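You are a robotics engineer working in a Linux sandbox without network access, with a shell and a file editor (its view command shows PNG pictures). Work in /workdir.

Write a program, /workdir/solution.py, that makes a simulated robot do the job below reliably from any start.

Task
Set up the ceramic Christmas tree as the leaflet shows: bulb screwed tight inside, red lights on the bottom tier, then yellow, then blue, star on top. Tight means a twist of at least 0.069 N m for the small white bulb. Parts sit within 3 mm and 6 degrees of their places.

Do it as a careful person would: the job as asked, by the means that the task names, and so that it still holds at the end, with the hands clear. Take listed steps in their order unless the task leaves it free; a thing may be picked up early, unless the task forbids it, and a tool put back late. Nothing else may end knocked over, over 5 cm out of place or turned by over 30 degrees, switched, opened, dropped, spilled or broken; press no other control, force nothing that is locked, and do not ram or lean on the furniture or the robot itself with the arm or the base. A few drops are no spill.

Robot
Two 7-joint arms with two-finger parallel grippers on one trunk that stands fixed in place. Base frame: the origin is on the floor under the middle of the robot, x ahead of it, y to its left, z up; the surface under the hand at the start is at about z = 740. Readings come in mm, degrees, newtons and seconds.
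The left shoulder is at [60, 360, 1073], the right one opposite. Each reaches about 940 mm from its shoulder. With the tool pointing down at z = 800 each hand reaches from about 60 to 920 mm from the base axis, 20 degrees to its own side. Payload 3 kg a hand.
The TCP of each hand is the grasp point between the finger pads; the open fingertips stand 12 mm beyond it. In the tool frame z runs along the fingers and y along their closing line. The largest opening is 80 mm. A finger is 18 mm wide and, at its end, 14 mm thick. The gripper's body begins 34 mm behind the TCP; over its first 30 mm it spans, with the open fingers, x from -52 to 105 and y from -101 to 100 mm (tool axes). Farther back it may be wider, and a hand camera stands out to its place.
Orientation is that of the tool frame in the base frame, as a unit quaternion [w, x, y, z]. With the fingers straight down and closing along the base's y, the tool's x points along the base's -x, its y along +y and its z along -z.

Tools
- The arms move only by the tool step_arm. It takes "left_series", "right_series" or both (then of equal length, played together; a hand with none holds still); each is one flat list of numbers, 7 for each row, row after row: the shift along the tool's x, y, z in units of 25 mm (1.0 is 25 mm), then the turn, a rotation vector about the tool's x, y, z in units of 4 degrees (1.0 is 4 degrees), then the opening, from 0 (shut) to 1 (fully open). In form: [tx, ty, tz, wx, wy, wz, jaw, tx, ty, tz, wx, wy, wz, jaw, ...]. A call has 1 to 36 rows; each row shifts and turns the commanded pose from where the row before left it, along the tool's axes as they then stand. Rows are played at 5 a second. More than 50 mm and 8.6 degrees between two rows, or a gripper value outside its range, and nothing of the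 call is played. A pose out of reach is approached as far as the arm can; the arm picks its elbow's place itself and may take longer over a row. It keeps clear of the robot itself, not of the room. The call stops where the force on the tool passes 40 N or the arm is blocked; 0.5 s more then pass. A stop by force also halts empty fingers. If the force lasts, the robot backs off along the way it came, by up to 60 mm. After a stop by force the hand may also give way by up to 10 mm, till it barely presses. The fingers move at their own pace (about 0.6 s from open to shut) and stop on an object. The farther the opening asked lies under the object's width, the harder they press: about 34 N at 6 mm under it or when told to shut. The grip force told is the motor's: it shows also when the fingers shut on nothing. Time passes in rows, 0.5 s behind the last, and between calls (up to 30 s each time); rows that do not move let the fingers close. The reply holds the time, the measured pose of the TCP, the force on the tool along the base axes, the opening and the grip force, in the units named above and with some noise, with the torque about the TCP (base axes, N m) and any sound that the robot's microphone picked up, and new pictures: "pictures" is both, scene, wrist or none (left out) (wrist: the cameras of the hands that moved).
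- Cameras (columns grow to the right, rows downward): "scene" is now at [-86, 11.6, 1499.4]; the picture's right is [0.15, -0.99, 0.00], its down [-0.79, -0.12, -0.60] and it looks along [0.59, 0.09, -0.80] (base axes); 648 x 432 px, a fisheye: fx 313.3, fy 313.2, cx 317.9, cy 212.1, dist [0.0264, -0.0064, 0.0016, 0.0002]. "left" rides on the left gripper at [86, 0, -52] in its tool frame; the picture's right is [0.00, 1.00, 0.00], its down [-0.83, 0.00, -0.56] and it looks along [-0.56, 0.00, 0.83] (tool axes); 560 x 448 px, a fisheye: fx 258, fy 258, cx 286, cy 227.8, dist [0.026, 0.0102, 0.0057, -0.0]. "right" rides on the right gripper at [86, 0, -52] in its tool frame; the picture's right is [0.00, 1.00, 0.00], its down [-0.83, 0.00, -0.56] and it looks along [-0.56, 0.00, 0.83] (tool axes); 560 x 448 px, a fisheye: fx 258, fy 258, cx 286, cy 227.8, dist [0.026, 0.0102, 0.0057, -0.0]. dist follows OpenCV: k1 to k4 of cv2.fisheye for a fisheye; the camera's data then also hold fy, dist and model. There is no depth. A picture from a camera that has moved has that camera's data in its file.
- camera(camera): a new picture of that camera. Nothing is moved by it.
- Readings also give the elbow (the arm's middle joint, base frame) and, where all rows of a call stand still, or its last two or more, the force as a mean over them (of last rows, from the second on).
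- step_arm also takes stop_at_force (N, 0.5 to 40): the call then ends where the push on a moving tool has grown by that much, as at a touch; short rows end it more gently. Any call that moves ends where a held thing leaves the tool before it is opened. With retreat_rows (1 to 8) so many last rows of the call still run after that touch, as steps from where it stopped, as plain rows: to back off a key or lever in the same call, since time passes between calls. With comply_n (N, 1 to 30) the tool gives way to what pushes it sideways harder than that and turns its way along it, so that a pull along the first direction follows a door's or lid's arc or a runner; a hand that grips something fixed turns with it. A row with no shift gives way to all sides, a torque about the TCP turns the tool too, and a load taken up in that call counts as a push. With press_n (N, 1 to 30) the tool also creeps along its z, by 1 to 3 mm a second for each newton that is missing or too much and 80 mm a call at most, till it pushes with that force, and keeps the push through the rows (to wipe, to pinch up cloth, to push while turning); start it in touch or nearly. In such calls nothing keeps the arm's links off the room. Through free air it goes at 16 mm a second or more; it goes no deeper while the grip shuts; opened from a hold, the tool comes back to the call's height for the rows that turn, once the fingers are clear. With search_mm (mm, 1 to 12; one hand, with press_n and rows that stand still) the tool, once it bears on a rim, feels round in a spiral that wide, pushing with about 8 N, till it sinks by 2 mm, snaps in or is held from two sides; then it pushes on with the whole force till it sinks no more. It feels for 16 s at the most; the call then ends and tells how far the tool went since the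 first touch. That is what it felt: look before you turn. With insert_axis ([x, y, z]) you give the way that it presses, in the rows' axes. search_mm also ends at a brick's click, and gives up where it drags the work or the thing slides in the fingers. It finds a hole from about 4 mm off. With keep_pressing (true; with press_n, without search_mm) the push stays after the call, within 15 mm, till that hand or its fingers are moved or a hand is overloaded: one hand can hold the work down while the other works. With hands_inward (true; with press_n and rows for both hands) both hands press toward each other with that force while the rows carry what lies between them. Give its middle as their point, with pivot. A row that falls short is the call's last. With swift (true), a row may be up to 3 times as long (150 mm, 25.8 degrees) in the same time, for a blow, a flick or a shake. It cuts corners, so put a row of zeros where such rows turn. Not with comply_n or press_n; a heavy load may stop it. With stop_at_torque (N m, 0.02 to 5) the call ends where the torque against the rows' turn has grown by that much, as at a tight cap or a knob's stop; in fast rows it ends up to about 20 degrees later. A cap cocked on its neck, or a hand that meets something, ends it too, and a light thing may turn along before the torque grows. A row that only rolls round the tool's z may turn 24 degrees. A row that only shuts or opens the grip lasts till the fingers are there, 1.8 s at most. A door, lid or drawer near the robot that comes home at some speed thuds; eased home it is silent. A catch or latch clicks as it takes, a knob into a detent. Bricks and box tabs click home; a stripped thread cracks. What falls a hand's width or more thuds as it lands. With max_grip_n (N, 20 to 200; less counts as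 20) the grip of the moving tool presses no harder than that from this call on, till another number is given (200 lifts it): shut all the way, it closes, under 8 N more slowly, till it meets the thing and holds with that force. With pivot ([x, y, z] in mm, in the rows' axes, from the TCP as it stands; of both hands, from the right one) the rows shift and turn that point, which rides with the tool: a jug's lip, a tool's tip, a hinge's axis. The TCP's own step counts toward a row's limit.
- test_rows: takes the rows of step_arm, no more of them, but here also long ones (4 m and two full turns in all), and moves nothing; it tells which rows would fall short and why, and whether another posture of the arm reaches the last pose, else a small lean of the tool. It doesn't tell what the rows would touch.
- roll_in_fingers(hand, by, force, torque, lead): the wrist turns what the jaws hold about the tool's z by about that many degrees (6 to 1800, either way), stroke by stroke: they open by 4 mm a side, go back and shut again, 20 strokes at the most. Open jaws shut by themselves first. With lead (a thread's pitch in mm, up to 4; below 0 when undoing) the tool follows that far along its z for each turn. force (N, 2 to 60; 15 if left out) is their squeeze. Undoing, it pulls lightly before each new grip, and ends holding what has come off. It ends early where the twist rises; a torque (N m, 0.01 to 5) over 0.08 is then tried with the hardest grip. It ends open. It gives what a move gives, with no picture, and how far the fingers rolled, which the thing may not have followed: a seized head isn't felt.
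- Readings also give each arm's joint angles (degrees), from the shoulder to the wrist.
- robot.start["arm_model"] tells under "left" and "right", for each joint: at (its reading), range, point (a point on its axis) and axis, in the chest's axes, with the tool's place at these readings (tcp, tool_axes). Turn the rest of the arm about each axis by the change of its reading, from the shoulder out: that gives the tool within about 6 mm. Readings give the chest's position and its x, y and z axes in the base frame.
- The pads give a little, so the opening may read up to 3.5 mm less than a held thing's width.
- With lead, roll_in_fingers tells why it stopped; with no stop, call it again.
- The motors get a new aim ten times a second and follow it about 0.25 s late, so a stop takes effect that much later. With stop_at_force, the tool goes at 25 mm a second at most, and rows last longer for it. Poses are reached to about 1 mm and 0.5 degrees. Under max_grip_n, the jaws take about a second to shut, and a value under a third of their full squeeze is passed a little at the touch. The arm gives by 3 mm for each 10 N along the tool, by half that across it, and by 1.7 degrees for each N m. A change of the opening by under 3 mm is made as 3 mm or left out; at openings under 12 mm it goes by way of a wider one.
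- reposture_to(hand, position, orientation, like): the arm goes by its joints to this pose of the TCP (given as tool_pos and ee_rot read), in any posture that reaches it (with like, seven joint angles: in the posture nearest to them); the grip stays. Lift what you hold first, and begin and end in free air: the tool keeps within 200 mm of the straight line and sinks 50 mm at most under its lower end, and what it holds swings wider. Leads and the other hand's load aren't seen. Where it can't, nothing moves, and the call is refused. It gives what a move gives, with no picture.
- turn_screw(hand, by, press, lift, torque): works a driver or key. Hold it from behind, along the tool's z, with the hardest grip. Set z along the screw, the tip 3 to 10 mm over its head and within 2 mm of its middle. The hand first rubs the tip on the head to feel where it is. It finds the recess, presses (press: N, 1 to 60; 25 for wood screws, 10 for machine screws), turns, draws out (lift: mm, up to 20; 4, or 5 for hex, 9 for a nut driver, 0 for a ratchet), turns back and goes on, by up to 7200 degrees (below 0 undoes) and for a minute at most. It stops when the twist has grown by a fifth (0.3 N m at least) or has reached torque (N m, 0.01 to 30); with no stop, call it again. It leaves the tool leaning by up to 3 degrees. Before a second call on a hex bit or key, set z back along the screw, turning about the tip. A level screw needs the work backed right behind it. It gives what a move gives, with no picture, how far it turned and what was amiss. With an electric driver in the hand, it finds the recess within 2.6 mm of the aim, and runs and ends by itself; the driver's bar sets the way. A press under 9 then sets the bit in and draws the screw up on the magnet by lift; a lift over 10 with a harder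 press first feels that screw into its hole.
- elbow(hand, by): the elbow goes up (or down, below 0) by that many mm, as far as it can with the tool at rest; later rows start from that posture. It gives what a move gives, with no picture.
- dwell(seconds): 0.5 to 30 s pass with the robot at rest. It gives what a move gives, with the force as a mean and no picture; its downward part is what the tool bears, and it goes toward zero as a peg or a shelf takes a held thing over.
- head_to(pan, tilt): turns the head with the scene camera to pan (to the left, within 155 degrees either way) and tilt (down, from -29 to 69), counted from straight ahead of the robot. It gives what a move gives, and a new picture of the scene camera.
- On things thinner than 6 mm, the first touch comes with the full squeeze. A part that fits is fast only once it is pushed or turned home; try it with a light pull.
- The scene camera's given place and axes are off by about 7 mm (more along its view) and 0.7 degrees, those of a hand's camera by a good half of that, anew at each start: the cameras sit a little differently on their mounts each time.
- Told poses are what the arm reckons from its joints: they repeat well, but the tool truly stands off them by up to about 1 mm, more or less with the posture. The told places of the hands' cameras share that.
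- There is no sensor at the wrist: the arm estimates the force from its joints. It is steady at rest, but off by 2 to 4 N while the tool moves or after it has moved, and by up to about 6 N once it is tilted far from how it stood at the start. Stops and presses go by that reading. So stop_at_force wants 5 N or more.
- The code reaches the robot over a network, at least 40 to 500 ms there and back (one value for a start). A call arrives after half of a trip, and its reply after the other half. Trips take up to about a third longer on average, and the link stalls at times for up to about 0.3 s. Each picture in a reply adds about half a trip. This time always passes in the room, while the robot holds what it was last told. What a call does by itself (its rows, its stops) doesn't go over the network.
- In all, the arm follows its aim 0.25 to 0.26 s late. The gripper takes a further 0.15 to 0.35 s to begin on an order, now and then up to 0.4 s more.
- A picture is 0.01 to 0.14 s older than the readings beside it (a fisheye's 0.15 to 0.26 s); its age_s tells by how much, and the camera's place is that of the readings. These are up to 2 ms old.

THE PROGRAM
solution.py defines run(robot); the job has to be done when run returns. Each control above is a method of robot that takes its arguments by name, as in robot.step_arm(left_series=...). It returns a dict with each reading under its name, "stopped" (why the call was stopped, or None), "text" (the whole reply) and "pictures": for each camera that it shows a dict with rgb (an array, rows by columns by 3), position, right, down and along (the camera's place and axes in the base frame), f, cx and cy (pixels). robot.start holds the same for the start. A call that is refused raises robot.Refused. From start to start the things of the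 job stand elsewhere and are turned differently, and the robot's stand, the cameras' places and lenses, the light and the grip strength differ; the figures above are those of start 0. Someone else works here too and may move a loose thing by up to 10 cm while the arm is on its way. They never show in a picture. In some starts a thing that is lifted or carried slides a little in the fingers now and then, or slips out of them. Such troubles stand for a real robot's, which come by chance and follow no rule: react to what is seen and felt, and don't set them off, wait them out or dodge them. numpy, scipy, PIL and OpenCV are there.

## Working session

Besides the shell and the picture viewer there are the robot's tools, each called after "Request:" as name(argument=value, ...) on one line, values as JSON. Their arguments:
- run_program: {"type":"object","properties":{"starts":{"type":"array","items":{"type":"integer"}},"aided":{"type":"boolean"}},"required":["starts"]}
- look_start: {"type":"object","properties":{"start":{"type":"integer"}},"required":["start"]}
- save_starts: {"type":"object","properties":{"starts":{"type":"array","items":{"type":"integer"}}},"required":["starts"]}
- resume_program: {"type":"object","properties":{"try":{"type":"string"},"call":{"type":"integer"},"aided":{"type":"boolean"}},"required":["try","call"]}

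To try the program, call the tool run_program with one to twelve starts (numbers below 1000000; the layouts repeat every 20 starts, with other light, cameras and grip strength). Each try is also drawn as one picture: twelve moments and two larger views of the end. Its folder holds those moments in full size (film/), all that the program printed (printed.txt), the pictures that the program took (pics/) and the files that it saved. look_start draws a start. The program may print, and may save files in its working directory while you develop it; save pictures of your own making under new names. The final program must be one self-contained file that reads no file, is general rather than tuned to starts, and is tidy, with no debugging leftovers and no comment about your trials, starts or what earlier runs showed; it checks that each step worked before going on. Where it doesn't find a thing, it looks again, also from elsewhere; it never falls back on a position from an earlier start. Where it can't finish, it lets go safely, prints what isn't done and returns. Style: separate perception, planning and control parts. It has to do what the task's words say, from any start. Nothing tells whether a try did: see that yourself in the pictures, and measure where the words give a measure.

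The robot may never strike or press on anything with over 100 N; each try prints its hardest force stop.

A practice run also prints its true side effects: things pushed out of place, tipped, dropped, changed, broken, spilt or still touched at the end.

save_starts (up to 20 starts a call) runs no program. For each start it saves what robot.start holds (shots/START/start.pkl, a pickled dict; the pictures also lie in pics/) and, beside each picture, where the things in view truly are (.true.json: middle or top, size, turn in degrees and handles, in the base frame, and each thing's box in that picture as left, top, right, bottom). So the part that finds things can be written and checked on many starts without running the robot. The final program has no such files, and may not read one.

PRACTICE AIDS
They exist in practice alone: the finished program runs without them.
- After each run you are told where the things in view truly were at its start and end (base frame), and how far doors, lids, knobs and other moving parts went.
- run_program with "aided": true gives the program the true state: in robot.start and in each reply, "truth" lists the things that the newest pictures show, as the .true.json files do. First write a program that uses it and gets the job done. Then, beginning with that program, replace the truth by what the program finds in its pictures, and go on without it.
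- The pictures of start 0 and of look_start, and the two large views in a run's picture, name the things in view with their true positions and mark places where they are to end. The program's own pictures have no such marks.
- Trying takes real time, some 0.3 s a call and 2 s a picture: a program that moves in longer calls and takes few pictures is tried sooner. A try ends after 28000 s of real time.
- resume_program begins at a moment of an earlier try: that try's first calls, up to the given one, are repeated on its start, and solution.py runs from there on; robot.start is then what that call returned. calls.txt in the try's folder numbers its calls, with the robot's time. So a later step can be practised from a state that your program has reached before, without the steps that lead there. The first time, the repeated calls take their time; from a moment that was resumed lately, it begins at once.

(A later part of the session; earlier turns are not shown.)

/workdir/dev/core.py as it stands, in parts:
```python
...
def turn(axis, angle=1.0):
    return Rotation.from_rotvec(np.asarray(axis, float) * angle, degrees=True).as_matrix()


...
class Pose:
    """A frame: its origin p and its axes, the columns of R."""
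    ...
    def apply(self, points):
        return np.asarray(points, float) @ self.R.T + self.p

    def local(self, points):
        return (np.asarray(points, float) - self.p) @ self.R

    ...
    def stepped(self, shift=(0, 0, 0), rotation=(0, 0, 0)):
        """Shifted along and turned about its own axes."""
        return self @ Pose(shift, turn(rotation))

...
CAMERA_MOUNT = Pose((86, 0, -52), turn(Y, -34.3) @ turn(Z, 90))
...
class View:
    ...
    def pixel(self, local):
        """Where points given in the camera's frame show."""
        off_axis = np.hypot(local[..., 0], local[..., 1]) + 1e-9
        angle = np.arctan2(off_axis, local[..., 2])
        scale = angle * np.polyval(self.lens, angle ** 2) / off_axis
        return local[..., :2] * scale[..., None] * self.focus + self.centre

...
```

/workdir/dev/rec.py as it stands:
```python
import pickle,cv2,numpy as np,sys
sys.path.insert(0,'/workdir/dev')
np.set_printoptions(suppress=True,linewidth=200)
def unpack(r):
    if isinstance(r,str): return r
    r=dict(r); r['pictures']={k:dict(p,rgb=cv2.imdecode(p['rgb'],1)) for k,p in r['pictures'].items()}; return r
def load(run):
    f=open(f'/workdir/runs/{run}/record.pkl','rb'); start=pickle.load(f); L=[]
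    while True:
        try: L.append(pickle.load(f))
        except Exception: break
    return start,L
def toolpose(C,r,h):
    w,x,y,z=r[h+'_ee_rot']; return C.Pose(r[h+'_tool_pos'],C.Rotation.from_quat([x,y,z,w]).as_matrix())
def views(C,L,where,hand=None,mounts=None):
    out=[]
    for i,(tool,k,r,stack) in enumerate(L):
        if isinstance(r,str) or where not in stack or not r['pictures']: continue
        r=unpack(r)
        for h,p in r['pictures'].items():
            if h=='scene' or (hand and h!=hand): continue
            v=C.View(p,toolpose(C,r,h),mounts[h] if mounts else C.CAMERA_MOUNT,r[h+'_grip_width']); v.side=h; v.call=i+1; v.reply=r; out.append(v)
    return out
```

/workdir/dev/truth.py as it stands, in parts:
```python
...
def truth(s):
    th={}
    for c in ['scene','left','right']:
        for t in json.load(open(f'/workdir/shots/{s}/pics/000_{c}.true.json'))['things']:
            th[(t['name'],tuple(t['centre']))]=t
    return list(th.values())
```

Request:
run_program(starts=[22,23,26,30,31,32,33,34,36,37], aided=true)

```text
start 22: the program ran to its end; ended at 96 s after 57 calls; force stops 0; side effects: none; picture: runs/015_start22/film.png
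truly, at the start (base frame, mm): tree base middle [659.0, 211.0, 770.0], turned -91.0 degrees; ceramic tree middle [596.0, 430.0, 842.0], turned 71.0 degrees; red peg light middle [659.0, 294.0, 766.0], turned 169.0 degrees; red peg light middle [741.0, 65.0, 766.0], turned -88.0 degrees; red peg light middle [562.0, 98.0, 766.0], turned -178.0 degrees; red peg light middle [796.0, -181.0, 755.0], turned -90.0 degrees; red peg light middle [567.0, -202.0, 766.0], turned 177.0 degrees; yellow peg light middle [739.0, 107.0, 766.0], turned -48.0 degrees; yellow peg light middle [744.0, 274.0, 766.0], turned -57.0 degrees; yellow peg light middle [671.0, 92.0, 766.0], turned -67.0 degrees; yellow peg light middle [759.0, -61.0, 766.0], turned -60.0 degrees; blue peg light middle [622.0, 107.0, 766.0], turned -102.0 degrees; blue peg light middle [817.0, 260.0, 757.0], turned 67.0 degrees; blue peg light middle [765.0, 185.0, 766.0], turned 126.0 degrees; orange star middle [723.0, -150.0, 780.0], turned -91.0 degrees; small white bulb middle [742.0, 559.0, 759.0], turned 45.0 degrees
truly, at the end (base frame, mm): tree base middle [659.0, 211.0, 770.0], turned -91.0 degrees; ceramic tree middle [596.0, 430.0, 842.0], turned 71.0 degrees; red peg light middle [659.0, 294.0, 766.0], turned 169.0 degrees; red peg light middle [741.0, 65.0, 766.0], turned -88.0 degrees; red peg light middle [562.0, 98.0, 766.0], turned -178.0 degrees; red peg light middle [796.0, -181.0, 755.0], turned -90.0 degrees; red peg light middle [567.0, -202.0, 766.0], turned 177.0 degrees; yellow peg light middle [739.0, 107.0, 766.0], turned -48.0 degrees; yellow peg light middle [744.0, 274.0, 766.0], turned -57.0 degrees; yellow peg light middle [671.0, 92.0, 766.0], turned -67.0 degrees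; yellow peg light middle [759.0, -61.0, 766.0], turned -60.0 degrees; blue peg light middle [622.0, 107.0, 766.0], turned -102.0 degrees; blue peg light middle [817.0, 260.0, 757.0], turned 67.0 degrees; blue peg light middle [765.0, 185.0, 766.0], turned 126.0 degrees; orange star middle [723.0, -150.0, 780.0], turned -91.0 degrees; small white bulb middle [742.0, 559.0, 759.0], turned 45.0 degrees
real 142 s, cpu 1 s

start 23: the program ran to its end; ended at 121 s after 67 calls; force stops 0; side effects: none; picture: runs/015_start23/film.png
truly, at the start (base frame, mm): tree base middle [641.0, 107.0, 770.0], turned -114.0 degrees; ceramic tree middle [501.0, 330.0, 842.0], turned 97.0 degrees; red peg light middle [725.0, -184.0, 746.0], turned -104.0 degrees; red peg light middle [688.0, -38.0, 766.0], turned 83.0 degrees; red peg light middle [681.0, -253.0, 766.0], turned 82.0 degrees; red peg light middle [538.0, -19.0, 766.0], turned -106.0 degrees; red peg light middle [470.0, -228.0, 766.0], turned -74.0 degrees; yellow peg light middle [477.0, 141.0, 766.0], turned 55.0 degrees; yellow peg light middle [592.0, -142.0, 766.0], turned -40.0 degrees; yellow peg light middle [473.0, -14.0, 766.0], turned -53.0 degrees; yellow peg light middle [673.0, -298.0, 766.0], turned 6.0 degrees; blue peg light middle [543.0, -279.0, 766.0], turned 173.0 degrees; blue peg light middle [626.0, -9.0, 766.0], turned -110.0 degrees; blue peg light middle [576.0, -287.0, 766.0], turned -108.0 degrees; orange star middle [625.0, -272.0, 780.0], turned -91.0 degrees; small white bulb middle [648.0, 273.0, 759.0], turned -33.0 degrees
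truly, at the end (base frame, mm): tree base middle [641.0, 107.0, 770.0], turned -114.0 degrees; ceramic tree middle [501.0, 330.0, 842.0], turned 97.0 degrees; red peg light middle [725.0, -184.0, 746.0], turned -104.0 degrees; red peg light middle [688.0, -38.0, 766.0], turned 83.0 degrees; red peg light middle [681.0, -253.0, 766.0], turned 82.0 degrees; red peg light middle [538.0, -19.0, 766.0], turned -106.0 degrees; red peg light middle [470.0, -228.0, 766.0], turned -74.0 degrees; yellow peg light middle [477.0, 141.0, 766.0], turned 55.0 degrees; yellow peg light middle [592.0, -142.0, 766.0], turned -40.0 degrees; yellow peg light middle [473.0, -14.0, 766.0], turned -53.0 degrees; yellow peg light middle [673.0, -298.0, 766.0], turned 6.0 degrees; blue peg light middle [543.0, -279.0, 766.0], turned 173.0 degrees; blue peg light middle [626.0, -9.0, 766.0], turned -110.0 degrees; blue peg light middle [576.0, -287.0, 766.0], turned -108.0 degrees; orange star middle [625.0, -272.0, 780.0], turned -91.0 degrees; small white bulb middle [648.0, 273.0, 759.0], turned -33.0 degrees
real 181 s, cpu 1 s

start 26: the program ran to its end; ended at 113 s after 66 calls; force stops 0; side effects: none; picture: runs/015_start26/film.png
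truly, at the start (base frame, mm): tree base middle [458.0, 112.0, 770.0], turned -79.0 degrees; ceramic tree middle [645.0, 201.0, 842.0], turned 1.0 degrees; red peg light middle [598.0, -292.0, 766.0], turned 85.0 degrees; red peg light middle [701.0, 12.0, 766.0], turned 146.0 degrees; red peg light middle [665.0, 68.0, 766.0], turned 21.0 degrees; red peg light middle [557.0, -167.0, 766.0], turned 80.0 degrees; red peg light middle [511.0, -329.0, 766.0], turned 166.0 degrees; yellow peg light middle [520.0, -33.0, 766.0], turned -97.0 degrees; yellow peg light middle [570.0, -1.0, 766.0], turned 13.0 degrees; yellow peg light middle [681.0, -228.0, 766.0], turned 100.0 degrees; yellow peg light middle [693.0, -51.0, 766.0], turned 166.0 degrees; blue peg light middle [624.0, -190.0, 766.0], turned 4.0 degrees; blue peg light middle [619.0, -318.0, 766.0], turned -105.0 degrees; blue peg light middle [646.0, -8.0, 766.0], turned 95.0 degrees; orange star middle [656.0, -282.0, 780.0], turned -88.0 degrees; small white bulb middle [560.0, 489.0, 759.0], turned 56.0 degrees
truly, at the end (base frame, mm): tree base middle [458.0, 112.0, 770.0], turned -79.0 degrees; ceramic tree middle [645.0, 201.0, 842.0], turned 1.0 degrees; red peg light middle [598.0, -292.0, 766.0], turned 85.0 degrees; red peg light middle [701.0, 12.0, 766.0], turned 146.0 degrees; red peg light middle [665.0, 68.0, 766.0], turned 21.0 degrees; red peg light middle [557.0, -167.0, 766.0], turned 80.0 degrees; red peg light middle [511.0, -329.0, 766.0], turned 166.0 degrees; yellow peg light middle [520.0, -33.0, 766.0], turned -97.0 degrees; yellow peg light middle [570.0, -1.0, 766.0], turned 13.0 degrees; yellow peg light middle [681.0, -228.0, 766.0], turned 100.0 degrees; yellow peg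 light middle [693.0, -51.0, 766.0], turned 166.0 degrees; blue peg light middle [624.0, -190.0, 766.0], turned 4.0 degrees; blue peg light middle [619.0, -318.0, 766.0], turned -105.0 degrees; blue peg light middle [646.0, -8.0, 766.0], turned 95.0 degrees; orange star middle [656.0, -282.0, 780.0], turned -88.0 degrees; small white bulb middle [560.0, 489.0, 759.0], turned 56.0 degrees
real 173 s, cpu 1 s

start 30: the program ran to its end; ended at 102 s after 61 calls; force stops 0; side effects: none; picture: runs/015_start30/film.png
truly, at the start (base frame, mm): tree base middle [692.0, 49.0, 770.0], turned 32.0 degrees; ceramic tree middle [679.0, 266.0, 842.0], turned 66.0 degrees; red peg light middle [515.0, -55.0, 766.0], turned -175.0 degrees; red peg light middle [586.0, -328.0, 766.0], turned -66.0 degrees; red peg light middle [727.0, -253.0, 766.0], turned 93.0 degrees; red peg light middle [577.0, -12.0, 766.0], turned -105.0 degrees; red peg light middle [505.0, -199.0, 757.0], turned 177.0 degrees; yellow peg light middle [704.0, -184.0, 766.0], turned -14.0 degrees; yellow peg light middle [595.0, -117.0, 755.0], turned 79.0 degrees; yellow peg light middle [510.0, -350.0, 757.0], turned 159.0 degrees; yellow peg light middle [520.0, -166.0, 766.0], turned -47.0 degrees; blue peg light middle [503.0, 100.0, 757.0], turned -34.0 degrees; blue peg light middle [572.0, 111.0, 766.0], turned 96.0 degrees; blue peg light middle [731.0, -101.0, 766.0], turned -62.0 degrees; orange star middle [690.0, -280.0, 780.0], turned -90.0 degrees; small white bulb middle [463.0, 299.0, 750.0], turned -28.0 degrees
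truly, at the end (base frame, mm): tree base middle [692.0, 49.0, 770.0], turned 32.0 degrees; ceramic tree middle [679.0, 266.0, 842.0], turned 66.0 degrees; red peg light middle [515.0, -55.0, 766.0], turned -175.0 degrees; red peg light middle [586.0, -328.0, 766.0], turned -66.0 degrees; red peg light middle [727.0, -253.0, 766.0], turned 93.0 degrees; red peg light middle [577.0, -12.0, 766.0], turned -105.0 degrees; red peg light middle [505.0, -199.0, 757.0], turned 177.0 degrees; yellow peg light middle [704.0, -184.0, 766.0], turned -14.0 degrees; yellow peg light middle [595.0, -117.0, 755.0], turned 79.0 degrees; yellow peg light middle [510.0, -350.0, 757.0], turned 159.0 degrees; yellow peg light middle [520.0, -166.0, 766.0], turned -47.0 degrees; blue peg light middle [503.0, 100.0, 757.0], turned -34.0 degrees; blue peg light middle [572.0, 111.0, 766.0], turned 96.0 degrees; blue peg light middle [731.0, -101.0, 766.0], turned -62.0 degrees; orange star middle [690.0, -280.0, 780.0], turned -90.0 degrees; small white bulb middle [463.0, 299.0, 750.0], turned -28.0 degrees
real 153 s, cpu 1 s

start 31: the program ran to its end; ended at 114 s after 71 calls; force stops 0; side effects: none; picture: runs/015_start31/film.png
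truly, at the start (base frame, mm): tree base middle [494.0, -32.0, 770.0], turned -47.0 degrees; ceramic tree middle [480.0, 180.0, 842.0], turned 77.0 degrees; red peg light middle [656.0, -35.0, 766.0], turned 144.0 degrees; red peg light middle [596.0, -254.0, 766.0], turned 103.0 degrees; red peg light middle [730.0, -192.0, 757.0], turned -111.0 degrees; red peg light middle [485.0, -140.0, 766.0], turned -126.0 degrees; red peg light middle [446.0, -337.0, 757.0], turned 59.0 degrees; yellow peg light middle [541.0, -296.0, 766.0], turned 97.0 degrees; yellow peg light middle [691.0, -28.0, 766.0], turned -159.0 degrees; yellow peg light middle [673.0, -381.0, 766.0], turned -102.0 degrees; yellow peg light middle [719.0, -229.0, 766.0], turned 131.0 degrees; blue peg light middle [610.0, -358.0, 766.0], turned -105.0 degrees; blue peg light middle [744.0, -125.0, 746.0], turned -102.0 degrees; blue peg light middle [710.0, -278.0, 766.0], turned 113.0 degrees; orange star middle [640.0, -380.0, 780.0], turned -90.0 degrees; small white bulb middle [563.0, 385.0, 759.0], turned -52.0 degrees
truly, at the end (base frame, mm): tree base middle [494.0, -32.0, 770.0], turned -47.0 degrees; ceramic tree middle [480.0, 180.0, 842.0], turned 77.0 degrees; red peg light middle [656.0, -35.0, 766.0], turned 144.0 degrees; red peg light middle [596.0, -254.0, 766.0], turned 103.0 degrees; red peg light middle [730.0, -192.0, 757.0], turned -111.0 degrees; red peg light middle [485.0, -140.0, 766.0], turned -126.0 degrees; red peg light middle [446.0, -337.0, 757.0], turned 59.0 degrees; yellow peg light middle [541.0, -296.0, 766.0], turned 97.0 degrees; yellow peg light middle [691.0, -28.0, 766.0], turned -159.0 degrees; yellow peg light middle [673.0, -381.0, 766.0],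 turned -102.0 degrees; yellow peg light middle [719.0, -229.0, 766.0], turned 131.0 degrees; blue peg light middle [610.0, -358.0, 766.0], turned -105.0 degrees; blue peg light middle [744.0, -125.0, 746.0], turned -102.0 degrees; blue peg light middle [710.0, -278.0, 766.0], turned 113.0 degrees; orange star middle [640.0, -380.0, 780.0], turned -90.0 degrees; small white bulb middle [563.0, 385.0, 759.0], turned -52.0 degrees
real 186 s, cpu 2 s

start 32: the program ran to its end; ended at 98 s after 57 calls; force stops 0; side effects: none; picture: runs/015_start32/film.png
truly, at the start (base frame, mm): tree base middle [707.0, 257.0, 770.0], turned 26.0 degrees; ceramic tree middle [698.0, 480.0, 842.0], turned 102.0 degrees; red peg light middle [683.0, 83.0, 766.0], turned 128.0 degrees; red peg light middle [547.0, 230.0, 766.0], turned -85.0 degrees; red peg light middle [592.0, -270.0, 766.0], turned -16.0 degrees; red peg light middle [729.0, -259.0, 766.0], turned 104.0 degrees; red peg light middle [496.0, -259.0, 757.0], turned -7.0 degrees; yellow peg light middle [756.0, 43.0, 755.0], turned 124.0 degrees; yellow peg light middle [602.0, 196.0, 766.0], turned -33.0 degrees; yellow peg light middle [576.0, 142.0, 766.0], turned 48.0 degrees; yellow peg light middle [740.0, 80.0, 766.0], turned -113.0 degrees; blue peg light middle [721.0, -101.0, 766.0], turned 148.0 degrees; blue peg light middle [537.0, 140.0, 766.0], turned 106.0 degrees; blue peg light middle [743.0, 4.0, 766.0], turned 102.0 degrees; orange star middle [690.0, -230.0, 780.0], turned -90.0 degrees; small white bulb middle [546.0, 385.0, 759.0], turned -170.0 degrees
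truly, at the end (base frame, mm): tree base middle [707.0, 257.0, 770.0], turned 26.0 degrees; ceramic tree middle [698.0, 480.0, 842.0], turned 102.0 degrees; red peg light middle [683.0, 83.0, 766.0], turned 128.0 degrees; red peg light middle [547.0, 230.0, 766.0], turned -85.0 degrees; red peg light middle [592.0, -270.0, 766.0], turned -16.0 degrees; red peg light middle [729.0, -259.0, 766.0], turned 104.0 degrees; red peg light middle [496.0, -259.0, 757.0], turned -7.0 degrees; yellow peg light middle [756.0, 43.0, 755.0], turned 124.0 degrees; yellow peg light middle [602.0, 196.0, 766.0], turned -33.0 degrees; yellow peg light middle [576.0, 142.0, 766.0], turned 48.0 degrees; yellow peg light middle [740.0, 80.0, 766.0], turned -113.0 degrees; blue peg light middle [721.0, -101.0, 766.0], turned 148.0 degrees; blue peg light middle [537.0, 140.0, 766.0], turned 106.0 degrees; blue peg light middle [743.0, 4.0, 766.0], turned 102.0 degrees; orange star middle [690.0, -230.0, 780.0], turned -90.0 degrees; small white bulb middle [546.0, 385.0, 759.0], turned -170.0 degrees
real 153 s, cpu 1 s

start 33: the program ran to its end; ended at 115 s after 63 calls; force stops 0; side effects: none; picture: runs/015_start33/film.png
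truly, at the start (base frame, mm): tree base middle [629.0, -27.0, 770.0], turned -152.0 degrees; ceramic tree middle [587.0, 282.0, 842.0], turned -101.0 degrees; red peg light middle [470.0, 105.0, 766.0], turned 0.0 degrees; red peg light middle [600.0, -329.0, 766.0], turned 102.0 degrees; red peg light middle [479.0, 34.0, 766.0], turned 51.0 degrees; red peg light middle [545.0, -239.0, 755.0], turned -89.0 degrees; red peg light middle [439.0, -321.0, 757.0], turned -172.0 degrees; yellow peg light middle [482.0, -182.0, 766.0], turned -168.0 degrees; yellow peg light middle [685.0, -350.0, 766.0], turned -7.0 degrees; yellow peg light middle [703.0, -300.0, 766.0], turned 84.0 degrees; yellow peg light middle [457.0, -28.0, 757.0], turned 42.0 degrees; blue peg light middle [709.0, 138.0, 766.0], turned -76.0 degrees; blue peg light middle [654.0, -372.0, 766.0], turned 125.0 degrees; blue peg light middle [599.0, -382.0, 766.0], turned 110.0 degrees; orange star middle [640.0, -330.0, 780.0], turned -90.0 degrees; small white bulb middle [593.0, 483.0, 750.0], turned -134.0 degrees
truly, at the end (base frame, mm): tree base middle [629.0, -27.0, 770.0], turned -152.0 degrees; ceramic tree middle [587.0, 282.0, 842.0], turned -101.0 degrees; red peg light middle [470.0, 105.0, 766.0], turned 0.0 degrees; red peg light middle [600.0, -329.0, 766.0], turned 102.0 degrees; red peg light middle [479.0, 34.0, 766.0], turned 51.0 degrees; red peg light middle [545.0, -239.0, 755.0], turned -89.0 degrees; red peg light middle [439.0, -321.0, 757.0], turned -172.0 degrees; yellow peg light middle [482.0, -182.0, 766.0], turned -168.0 degrees; yellow peg light middle [685.0, -350.0, 766.0], turned -7.0 degrees; yellow peg light middle [703.0, -300.0, 766.0], turned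 84.0 degrees; yellow peg light middle [457.0, -28.0, 757.0], turned 42.0 degrees; blue peg light middle [709.0, 138.0, 766.0], turned -76.0 degrees; blue peg light middle [654.0, -372.0, 766.0], turned 125.0 degrees; blue peg light middle [599.0, -382.0, 766.0], turned 110.0 degrees; orange star middle [640.0, -330.0, 780.0], turned -90.0 degrees; small white bulb middle [593.0, 483.0, 750.0], turned -134.0 degrees
real 165 s, cpu 1 s

start 34: the program ran to its end; ended at 124 s after 68 calls; force stops 0; side effects: none; picture: runs/015_start34/film.png
truly, at the start (base frame, mm): tree base middle [581.0, -15.0, 770.0], turned -91.0 degrees; ceramic tree middle [597.0, 178.0, 842.0], turned 59.0 degrees; red peg light middle [701.0, -333.0, 766.0], turned 69.0 degrees; red peg light middle [568.0, -129.0, 766.0], turned -162.0 degrees; red peg light middle [615.0, -221.0, 766.0], turned 59.0 degrees; red peg light middle [634.0, -422.0, 766.0], turned 171.0 degrees; red peg light middle [447.0, -340.0, 757.0], turned -74.0 degrees; yellow peg light middle [693.0, -155.0, 766.0], turned 83.0 degrees; yellow peg light middle [462.0, -149.0, 757.0], turned 131.0 degrees; yellow peg light middle [471.0, -211.0, 766.0], turned -16.0 degrees; yellow peg light middle [689.0, -248.0, 766.0], turned -45.0 degrees; blue peg light middle [550.0, -220.0, 755.0], turned -90.0 degrees; blue peg light middle [529.0, -97.0, 766.0], turned -130.0 degrees; blue peg light middle [685.0, -208.0, 766.0], turned -69.0 degrees; orange star middle [641.0, -376.0, 780.0], turned -91.0 degrees; small white bulb middle [528.0, 396.0, 759.0], turned 132.0 degrees
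truly, at the end (base frame, mm): tree base middle [581.0, -15.0, 770.0], turned -91.0 degrees; ceramic tree middle [597.0, 178.0, 842.0], turned 59.0 degrees; red peg light middle [701.0, -333.0, 766.0], turned 69.0 degrees; red peg light middle [568.0, -129.0, 766.0], turned -162.0 degrees; red peg light middle [615.0, -221.0, 766.0], turned 59.0 degrees; red peg light middle [634.0, -422.0, 766.0], turned 171.0 degrees; red peg light middle [447.0, -340.0, 757.0], turned -74.0 degrees; yellow peg light middle [693.0, -155.0, 766.0], turned 83.0 degrees; yellow peg light middle [462.0, -149.0, 757.0], turned 131.0 degrees; yellow peg light middle [471.0, -211.0, 766.0], turned -16.0 degrees; yellow peg light middle [689.0, -248.0, 766.0], turned -45.0 degrees; blue peg light middle [550.0, -220.0, 755.0], turned -90.0 degrees; blue peg light middle [529.0, -97.0, 766.0], turned -130.0 degrees; blue peg light middle [685.0, -208.0, 766.0], turned -69.0 degrees; orange star middle [641.0, -376.0, 780.0], turned -91.0 degrees; small white bulb middle [528.0, 396.0, 759.0], turned 132.0 degrees
real 187 s, cpu 2 s

start 36: the program ran to its end; ended at 96 s after 62 calls; force stops 0; side effects: none; picture: runs/015_start36/film.png
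truly, at the start (base frame, mm): tree base middle [717.0, 179.0, 770.0], turned -69.0 degrees; ceramic tree middle [600.0, 390.0, 842.0], turned -110.0 degrees; red peg light middle [606.0, -16.0, 766.0], turned -160.0 degrees; red peg light middle [722.0, 38.0, 766.0], turned -17.0 degrees; red peg light middle [652.0, -136.0, 768.0], turned 53.0 degrees; red peg light middle [511.0, 64.0, 757.0], turned -153.0 degrees; red peg light middle [475.0, -98.0, 757.0], turned -13.0 degrees; yellow peg light middle [610.0, 57.0, 766.0], turned -51.0 degrees; yellow peg light middle [665.0, -192.0, 766.0], turned 67.0 degrees; yellow peg light middle [634.0, -193.0, 766.0], turned -68.0 degrees; yellow peg light middle [663.0, -25.0, 766.0], turned -148.0 degrees; blue peg light middle [541.0, 111.0, 766.0], turned -22.0 degrees; blue peg light middle [733.0, -233.0, 766.0], turned 99.0 degrees; blue peg light middle [643.0, -248.0, 757.0], turned 45.0 degrees; orange star middle [701.0, -178.0, 780.0], turned -89.0 degrees; small white bulb middle [677.0, 556.0, 759.0], turned 175.0 degrees
truly, at the end (base frame, mm): tree base middle [717.0, 179.0, 770.0], turned -69.0 degrees; ceramic tree middle [600.0, 390.0, 842.0], turned -110.0 degrees; red peg light middle [606.0, -16.0, 766.0], turned -160.0 degrees; red peg light middle [722.0, 38.0, 766.0], turned -17.0 degrees; red peg light middle [652.0, -136.0, 768.0], turned 53.0 degrees; red peg light middle [511.0, 64.0, 757.0], turned -153.0 degrees; red peg light middle [475.0, -98.0, 757.0], turned -13.0 degrees; yellow peg light middle [610.0, 57.0, 766.0], turned -51.0 degrees; yellow peg light middle [665.0, -192.0, 766.0], turned 67.0 degrees; yellow peg light middle [634.0, -193.0, 766.0], turned -68.0 degrees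; yellow peg light middle [663.0, -25.0, 766.0], turned -148.0 degrees; blue peg light middle [541.0, 111.0, 766.0], turned -22.0 degrees; blue peg light middle [733.0, -233.0, 766.0], turned 99.0 degrees; blue peg light middle [643.0, -248.0, 757.0], turned 45.0 degrees; orange star middle [701.0, -178.0, 780.0], turned -89.0 degrees; small white bulb middle [677.0, 556.0, 759.0], turned 175.0 degrees
real 147 s, cpu 1 s

start 37: the program ran to its end; ended at 118 s after 70 calls; force stops 0; side effects: none; picture: runs/015_start37/film.png
truly, at the start (base frame, mm): tree base middle [506.0, -14.0, 770.0], turned 171.0 degrees; ceramic tree middle [598.0, 202.0, 842.0], turned -89.0 degrees; red peg light middle [698.0, -402.0, 766.0], turned -127.0 degrees; red peg light middle [725.0, -199.0, 766.0], turned 22.0 degrees; red peg light middle [625.0, -306.0, 766.0], turned -28.0 degrees; red peg light middle [620.0, -180.0, 766.0], turned -130.0 degrees; red peg light middle [427.0, -302.0, 746.0], turned -64.0 degrees; yellow peg light middle [688.0, -129.0, 766.0], turned -48.0 degrees; yellow peg light middle [697.0, -171.0, 766.0], turned -69.0 degrees; yellow peg light middle [715.0, -232.0, 766.0], turned 109.0 degrees; yellow peg light middle [473.0, -258.0, 766.0], turned -104.0 degrees; blue peg light middle [611.0, 82.0, 766.0], turned -4.0 degrees; blue peg light middle [690.0, 42.0, 766.0], turned 174.0 degrees; blue peg light middle [741.0, -80.0, 747.0], turned 105.0 degrees; orange star middle [652.0, -372.0, 780.0], turned -89.0 degrees; small white bulb middle [561.0, 362.0, 759.0], turned -8.0 degrees
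truly, at the end (base frame, mm): tree base middle [506.0, -14.0, 770.0], turned 171.0 degrees; ceramic tree middle [598.0, 202.0, 842.0], turned -89.0 degrees; red peg light middle [698.0, -402.0, 766.0], turned -127.0 degrees; red peg light middle [725.0, -199.0, 766.0], turned 22.0 degrees; red peg light middle [625.0, -306.0, 766.0], turned -28.0 degrees; red peg light middle [620.0, -180.0, 766.0], turned -130.0 degrees; red peg light middle [427.0, -302.0, 746.0], turned -64.0 degrees; yellow peg light middle [688.0, -129.0, 766.0], turned -48.0 degrees; yellow peg light middle [697.0, -171.0, 766.0], turned -69.0 degrees; yellow peg light middle [715.0, -232.0, 766.0], turned 109.0 degrees; yellow peg light middle [473.0, -258.0, 766.0], turned -104.0 degrees; blue peg light middle [611.0, 82.0, 766.0], turned -4.0 degrees; blue peg light middle [690.0, 42.0, 766.0], turned 174.0 degrees; blue peg light middle [741.0, -80.0, 747.0], turned 105.0 degrees; orange star middle [652.0, -372.0, 780.0], turned -89.0 degrees; small white bulb middle [561.0, 362.0, 759.0], turned -8.0 degrees
posture off left [  16.    1.   11.  124.  -10.   50. -117.] [  11.    1.   16.  124.  -10.   50. -116.]
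real 178 s, cpu 2 s
```

```bash
cd /workdir; ls -la --time-style=full-iso runs/015*/record.pkl | cut -c30-; cat > dev/cal2.py <<'E'
import sys; sys.path.insert(0,'/workdir/dev')
from rec import *; import core as C; from truth import truth
from core import Pose,ndimage as ni,least_squares
import glob
RUNS=sorted(p.split('/')[-1] for p in glob.glob('/workdir/runs/01[45]_start*'))
def blobs(v):
    w=v.rgb.astype(np.float32); w=np.minimum(w[...,0],w[...,1])*0.5+w[...,1]*0.5
    out=[]
    for sg in (1.0,1.5,2.2,3.2):
        g=cv2.GaussianBlur(w,(0,0),sg)
        xx=cv2.Sobel(g,-1,2,0,ksize=3)/4; yy=cv2.Sobel(g,-1,0,2,ksize=3)/4; xy=cv2.Sobel(g,-1,1,1,ksize=3)/4
        out.append(((xx+yy)/2-np.sqrt(((xx-yy)/2)**2+xy**2))*sg*sg)
    L=np.max(out,0); A=np.argmax(out,0); m=(L==ni.maximum_filter(L,7))&(L>5); r=[]
    for y,x in zip(*np.nonzero(m)):
        if 3<y<444 and 3<x<556:
            l=out[A[y,x]]
            r.append((x+0.5*(l[y,x-1]-l[y,x+1])/(l[y,x-1]-2*l[y,x]+l[y,x+1]),y+0.5*(l[y-1,x]-l[y+1,x])/(l[y-1,x]-2*l[y,x]+l[y+1,x]),L[y,x]))
    return np.array(r)
def proj(v,d,X): return v.pixel((v.tool@C.CAMERA_MOUNT.stepped(d[:3],d[3:])).local(X))
RH=np.array([(x,-160-50*k,13.5) for x,n in((45,3),(-15,4),(-75,5)) for k in range(n)])
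if __name__=='__main__':
  OUT={}
  for run in RUNS:
    st=int(run.split('start')[1]); s0,L=load(run); T=truth(st%20)
    t=[t for t in T if t['name']=='ceramic tree'][0]; star=[t for t in T if 'star' in t['name']][0]
    tray=Pose((*star['centre'][:2],752),C.turn(C.Z,star['yaw']+90))@Pose((-50,360,-3))
    X0=np.vstack([Pose((*t['centre'][:2],t['foot_top_z'][0]),C.turn(C.Z,t['yaw'])).apply(C.HOLES),tray.apply(RH)])
    for h in('left','right'):
        S=views(C,L,'tree',h)+views(C,L,'survey',h); Bs=[blobs(v) for v in S]
        def score(d,sg): return sum(np.exp(-(np.linalg.norm(proj(v,d,X0)[:,None]-b[None,:,:2],axis=2).min(1)/sg)**2/2).sum() for v,b in zip(S,Bs))
        rng=np.random.default_rng(0); d=np.zeros(6)
        for sg,amp in((5,4),(3,2),(2,1)):
            b0=score(d,sg)
            for _ in range(50):
                e=d+rng.normal(size=6)*np.array([1,1,1,.1,.1,.1])*amp; s_=score(e,sg)
                if s_>b0: b0,d=s_,e
        X=X0.copy()
        for gate in (5,3,1.5,1.2):
            obs=[]
            for v,b in zip(S,Bs):
                w=v.camera.p-X; e=np.linalg.norm(proj(v,d,X)[:,None]-b[None,:,:2],axis=2)
                j=np.flatnonzero((w[:,2]/np.linalg.norm(w,axis=1)>0.65)&(e.min(1)<gate)); obs.append((j,b[e.argmin(1)[j],:2]))
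            def res(p):
                X=p[6:].reshape(-1,3)
                return np.concatenate([(proj(v,p[:6],X[j])-u).ravel() for v,(j,u) in zip(S,obs)]+[(X-X0).ravel()*0.03,p[:6]*[.05,.05,.03,.5,.5,.5]])
            r=least_squares(res,np.r_[d,X.ravel()],loss='soft_l1',f_scale=0.5,max_nfev=10); d=r.x[:6]; X=r.x[6:].reshape(-1,3)
        cov=np.linalg.inv(r.jac.T@r.jac)*np.mean(r.fun**2)
        print(st,h,sum(len(j) for j,u in obs),'rms %.2f'%np.sqrt(np.mean(r.fun**2)),d.round(2),'sd',np.sqrt(np.diag(cov))[:6].round(2),flush=True)
        OUT[run,h]=(d,X,cov[:6,:6])
  pickle.dump(OUT,open('dev/cal2.pkl','wb'))
E
time python3 dev/cal2.py
```

```text
6241 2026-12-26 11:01:35.525930147 +0000 runs/015_start22/record.pkl
3297 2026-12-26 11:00:16.189926354 +0000 runs/015_start23/record.pkl
3021 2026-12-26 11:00:05.625925849 +0000 runs/015_start26/record.pkl
2436 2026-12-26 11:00:45.052150971 +0000 runs/015_start30/record.pkl
7244 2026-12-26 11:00:15.690562789 +0000 runs/015_start31/record.pkl
3271 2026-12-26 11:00:39.429656013 +0000 runs/015_start32/record.pkl
8351 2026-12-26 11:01:57.554711298 +0000 runs/015_start33/record.pkl
8087 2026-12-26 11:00:16.481926368 +0000 runs/015_start34/record.pkl
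6716 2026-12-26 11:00:42.198064428 +0000 runs/015_start36/record.pkl
8935 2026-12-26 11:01:14.061929121 +0000 runs/015_start37/record.pkl
20 left 162 rms 0.23 [-0.5  -0.42 -5.75 -0.13 -0.06  0.4 ] sd [0.11 0.15 0.12 0.03 0.02 0.01]
20 right 107 rms 0.13 [-1.01 -2.04 -4.12 -0.1  -0.25 -0.05] sd [0.08 0.14 0.19 0.02 0.02 0.01]
21 left 170 rms 0.26 [ 0.86 -0.71  2.48  0.28 -0.19 -0.29] sd [0.11 0.16 0.14 0.03 0.02 0.02]
21 right 50 rms 0.06 [-0.67  2.04 -0.57  0.15  0.03  0.26] sd [0.23 0.4  0.37 0.04 0.03 0.01]
22 left 185 rms 0.24 [-2.69 -2.12  0.3   0.03  0.28 -0.36] sd [0.1  0.17 0.13 0.03 0.02 0.01]
22 right 39 rms 0.05 [ 1.91  3.32  4.33  0.23 -0.16 -0.21] sd [0.46 0.55 0.34 0.04 0.02 0.01]
23 left 172 rms 0.23 [ 0.23  4.41  9.26  0.13  0.2  -0.31] sd [0.12 0.15 0.12 0.03 0.02 0.01]
23 right 94 rms 0.12 [ 4.5  -0.65 -5.37  0.45 -0.01 -0.08] sd [0.09 0.21 0.23 0.03 0.02 0.01]
26 left 201 rms 0.21 [-5.08  1.18 -5.2   0.02  0.19  0.41] sd [0.09 0.12 0.11 0.02 0.02 0.01]
26 right 115 rms 0.16 [-1.69  1.38 -0.83  0.23 -0.21 -0.38] sd [0.08 0.16 0.21 0.02 0.02 0.01]
30 left 160 rms 0.19 [ 2.09  3.42  0.53  0.   -0.21 -0.02] sd [0.09 0.13 0.11 0.02 0.02 0.01]
30 right 72 rms 0.09 [ 1.87 -0.81 -7.79 -0.35 -0.33  0.16] sd [0.2  0.3  0.35 0.04 0.02 0.01]
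31 left 173 rms 0.21 [ 3.53  0.71 -2.23  0.08 -0.13  0.25] sd [0.09 0.14 0.12 0.02 0.02 0.01]
31 right 139 rms 0.20 [ 3.28  2.29  8.72  0.14 -0.22  0.14] sd [0.1  0.16 0.12 0.02 0.02 0.01]
32 left 137 rms 0.19 [-1.87  1.4   6.96  0.25 -0.19 -0.04] sd [0.1  0.15 0.11 0.02 0.02 0.01]
32 right 47 rms 0.07 [ 1.86  1.69 -0.82 -0.07  0.22  0.05] sd [0.65 0.77 0.34 0.05 0.03 0.01]
33 left 173 rms 0.27 [-0.38  1.28 -4.22  0.64  0.55 -0.31] sd [0.14 0.2  0.16 0.03 0.03 0.02]
33 right 70 rms 0.14 [-4.87  2.08  1.33 -0.07 -0.29  0.19] sd [0.25 0.38 0.33 0.05 0.04 0.02]
34 left 180 rms 0.21 [ 2.36  0.7  -1.47  0.08  0.19  0.16] sd [0.09 0.14 0.12 0.02 0.02 0.01]
34 right 133 rms 0.17 [-3.51  1.24 -1.11 -0.44  0.33  0.05] sd [0.09 0.16 0.21 0.02 0.02 0.01]
36 left 189 rms 0.24 [3.19 2.58 5.6  0.19 0.1  0.24] sd [0.11 0.16 0.12 0.03 0.02 0.01]
36 right 62 rms 0.08 [  3.44   0.49 -10.75   0.42  -0.03  -0.32] sd [0.23 0.39 0.45 0.05 0.03 0.01]
37 left 172 rms 0.21 [ 0.84 -2.91  2.7  -0.03 -0.42 -0.24] sd [0.09 0.13 0.11 0.02 0.02 0.01]
37 right 128 rms 0.16 [ 0.12  0.77  0.74 -0.28 -0.45 -0.41] sd [0.08 0.14 0.2  0.02 0.02 0.01]
real	0m32.871s
user	0m49.404s
sys	0m1.007s
```

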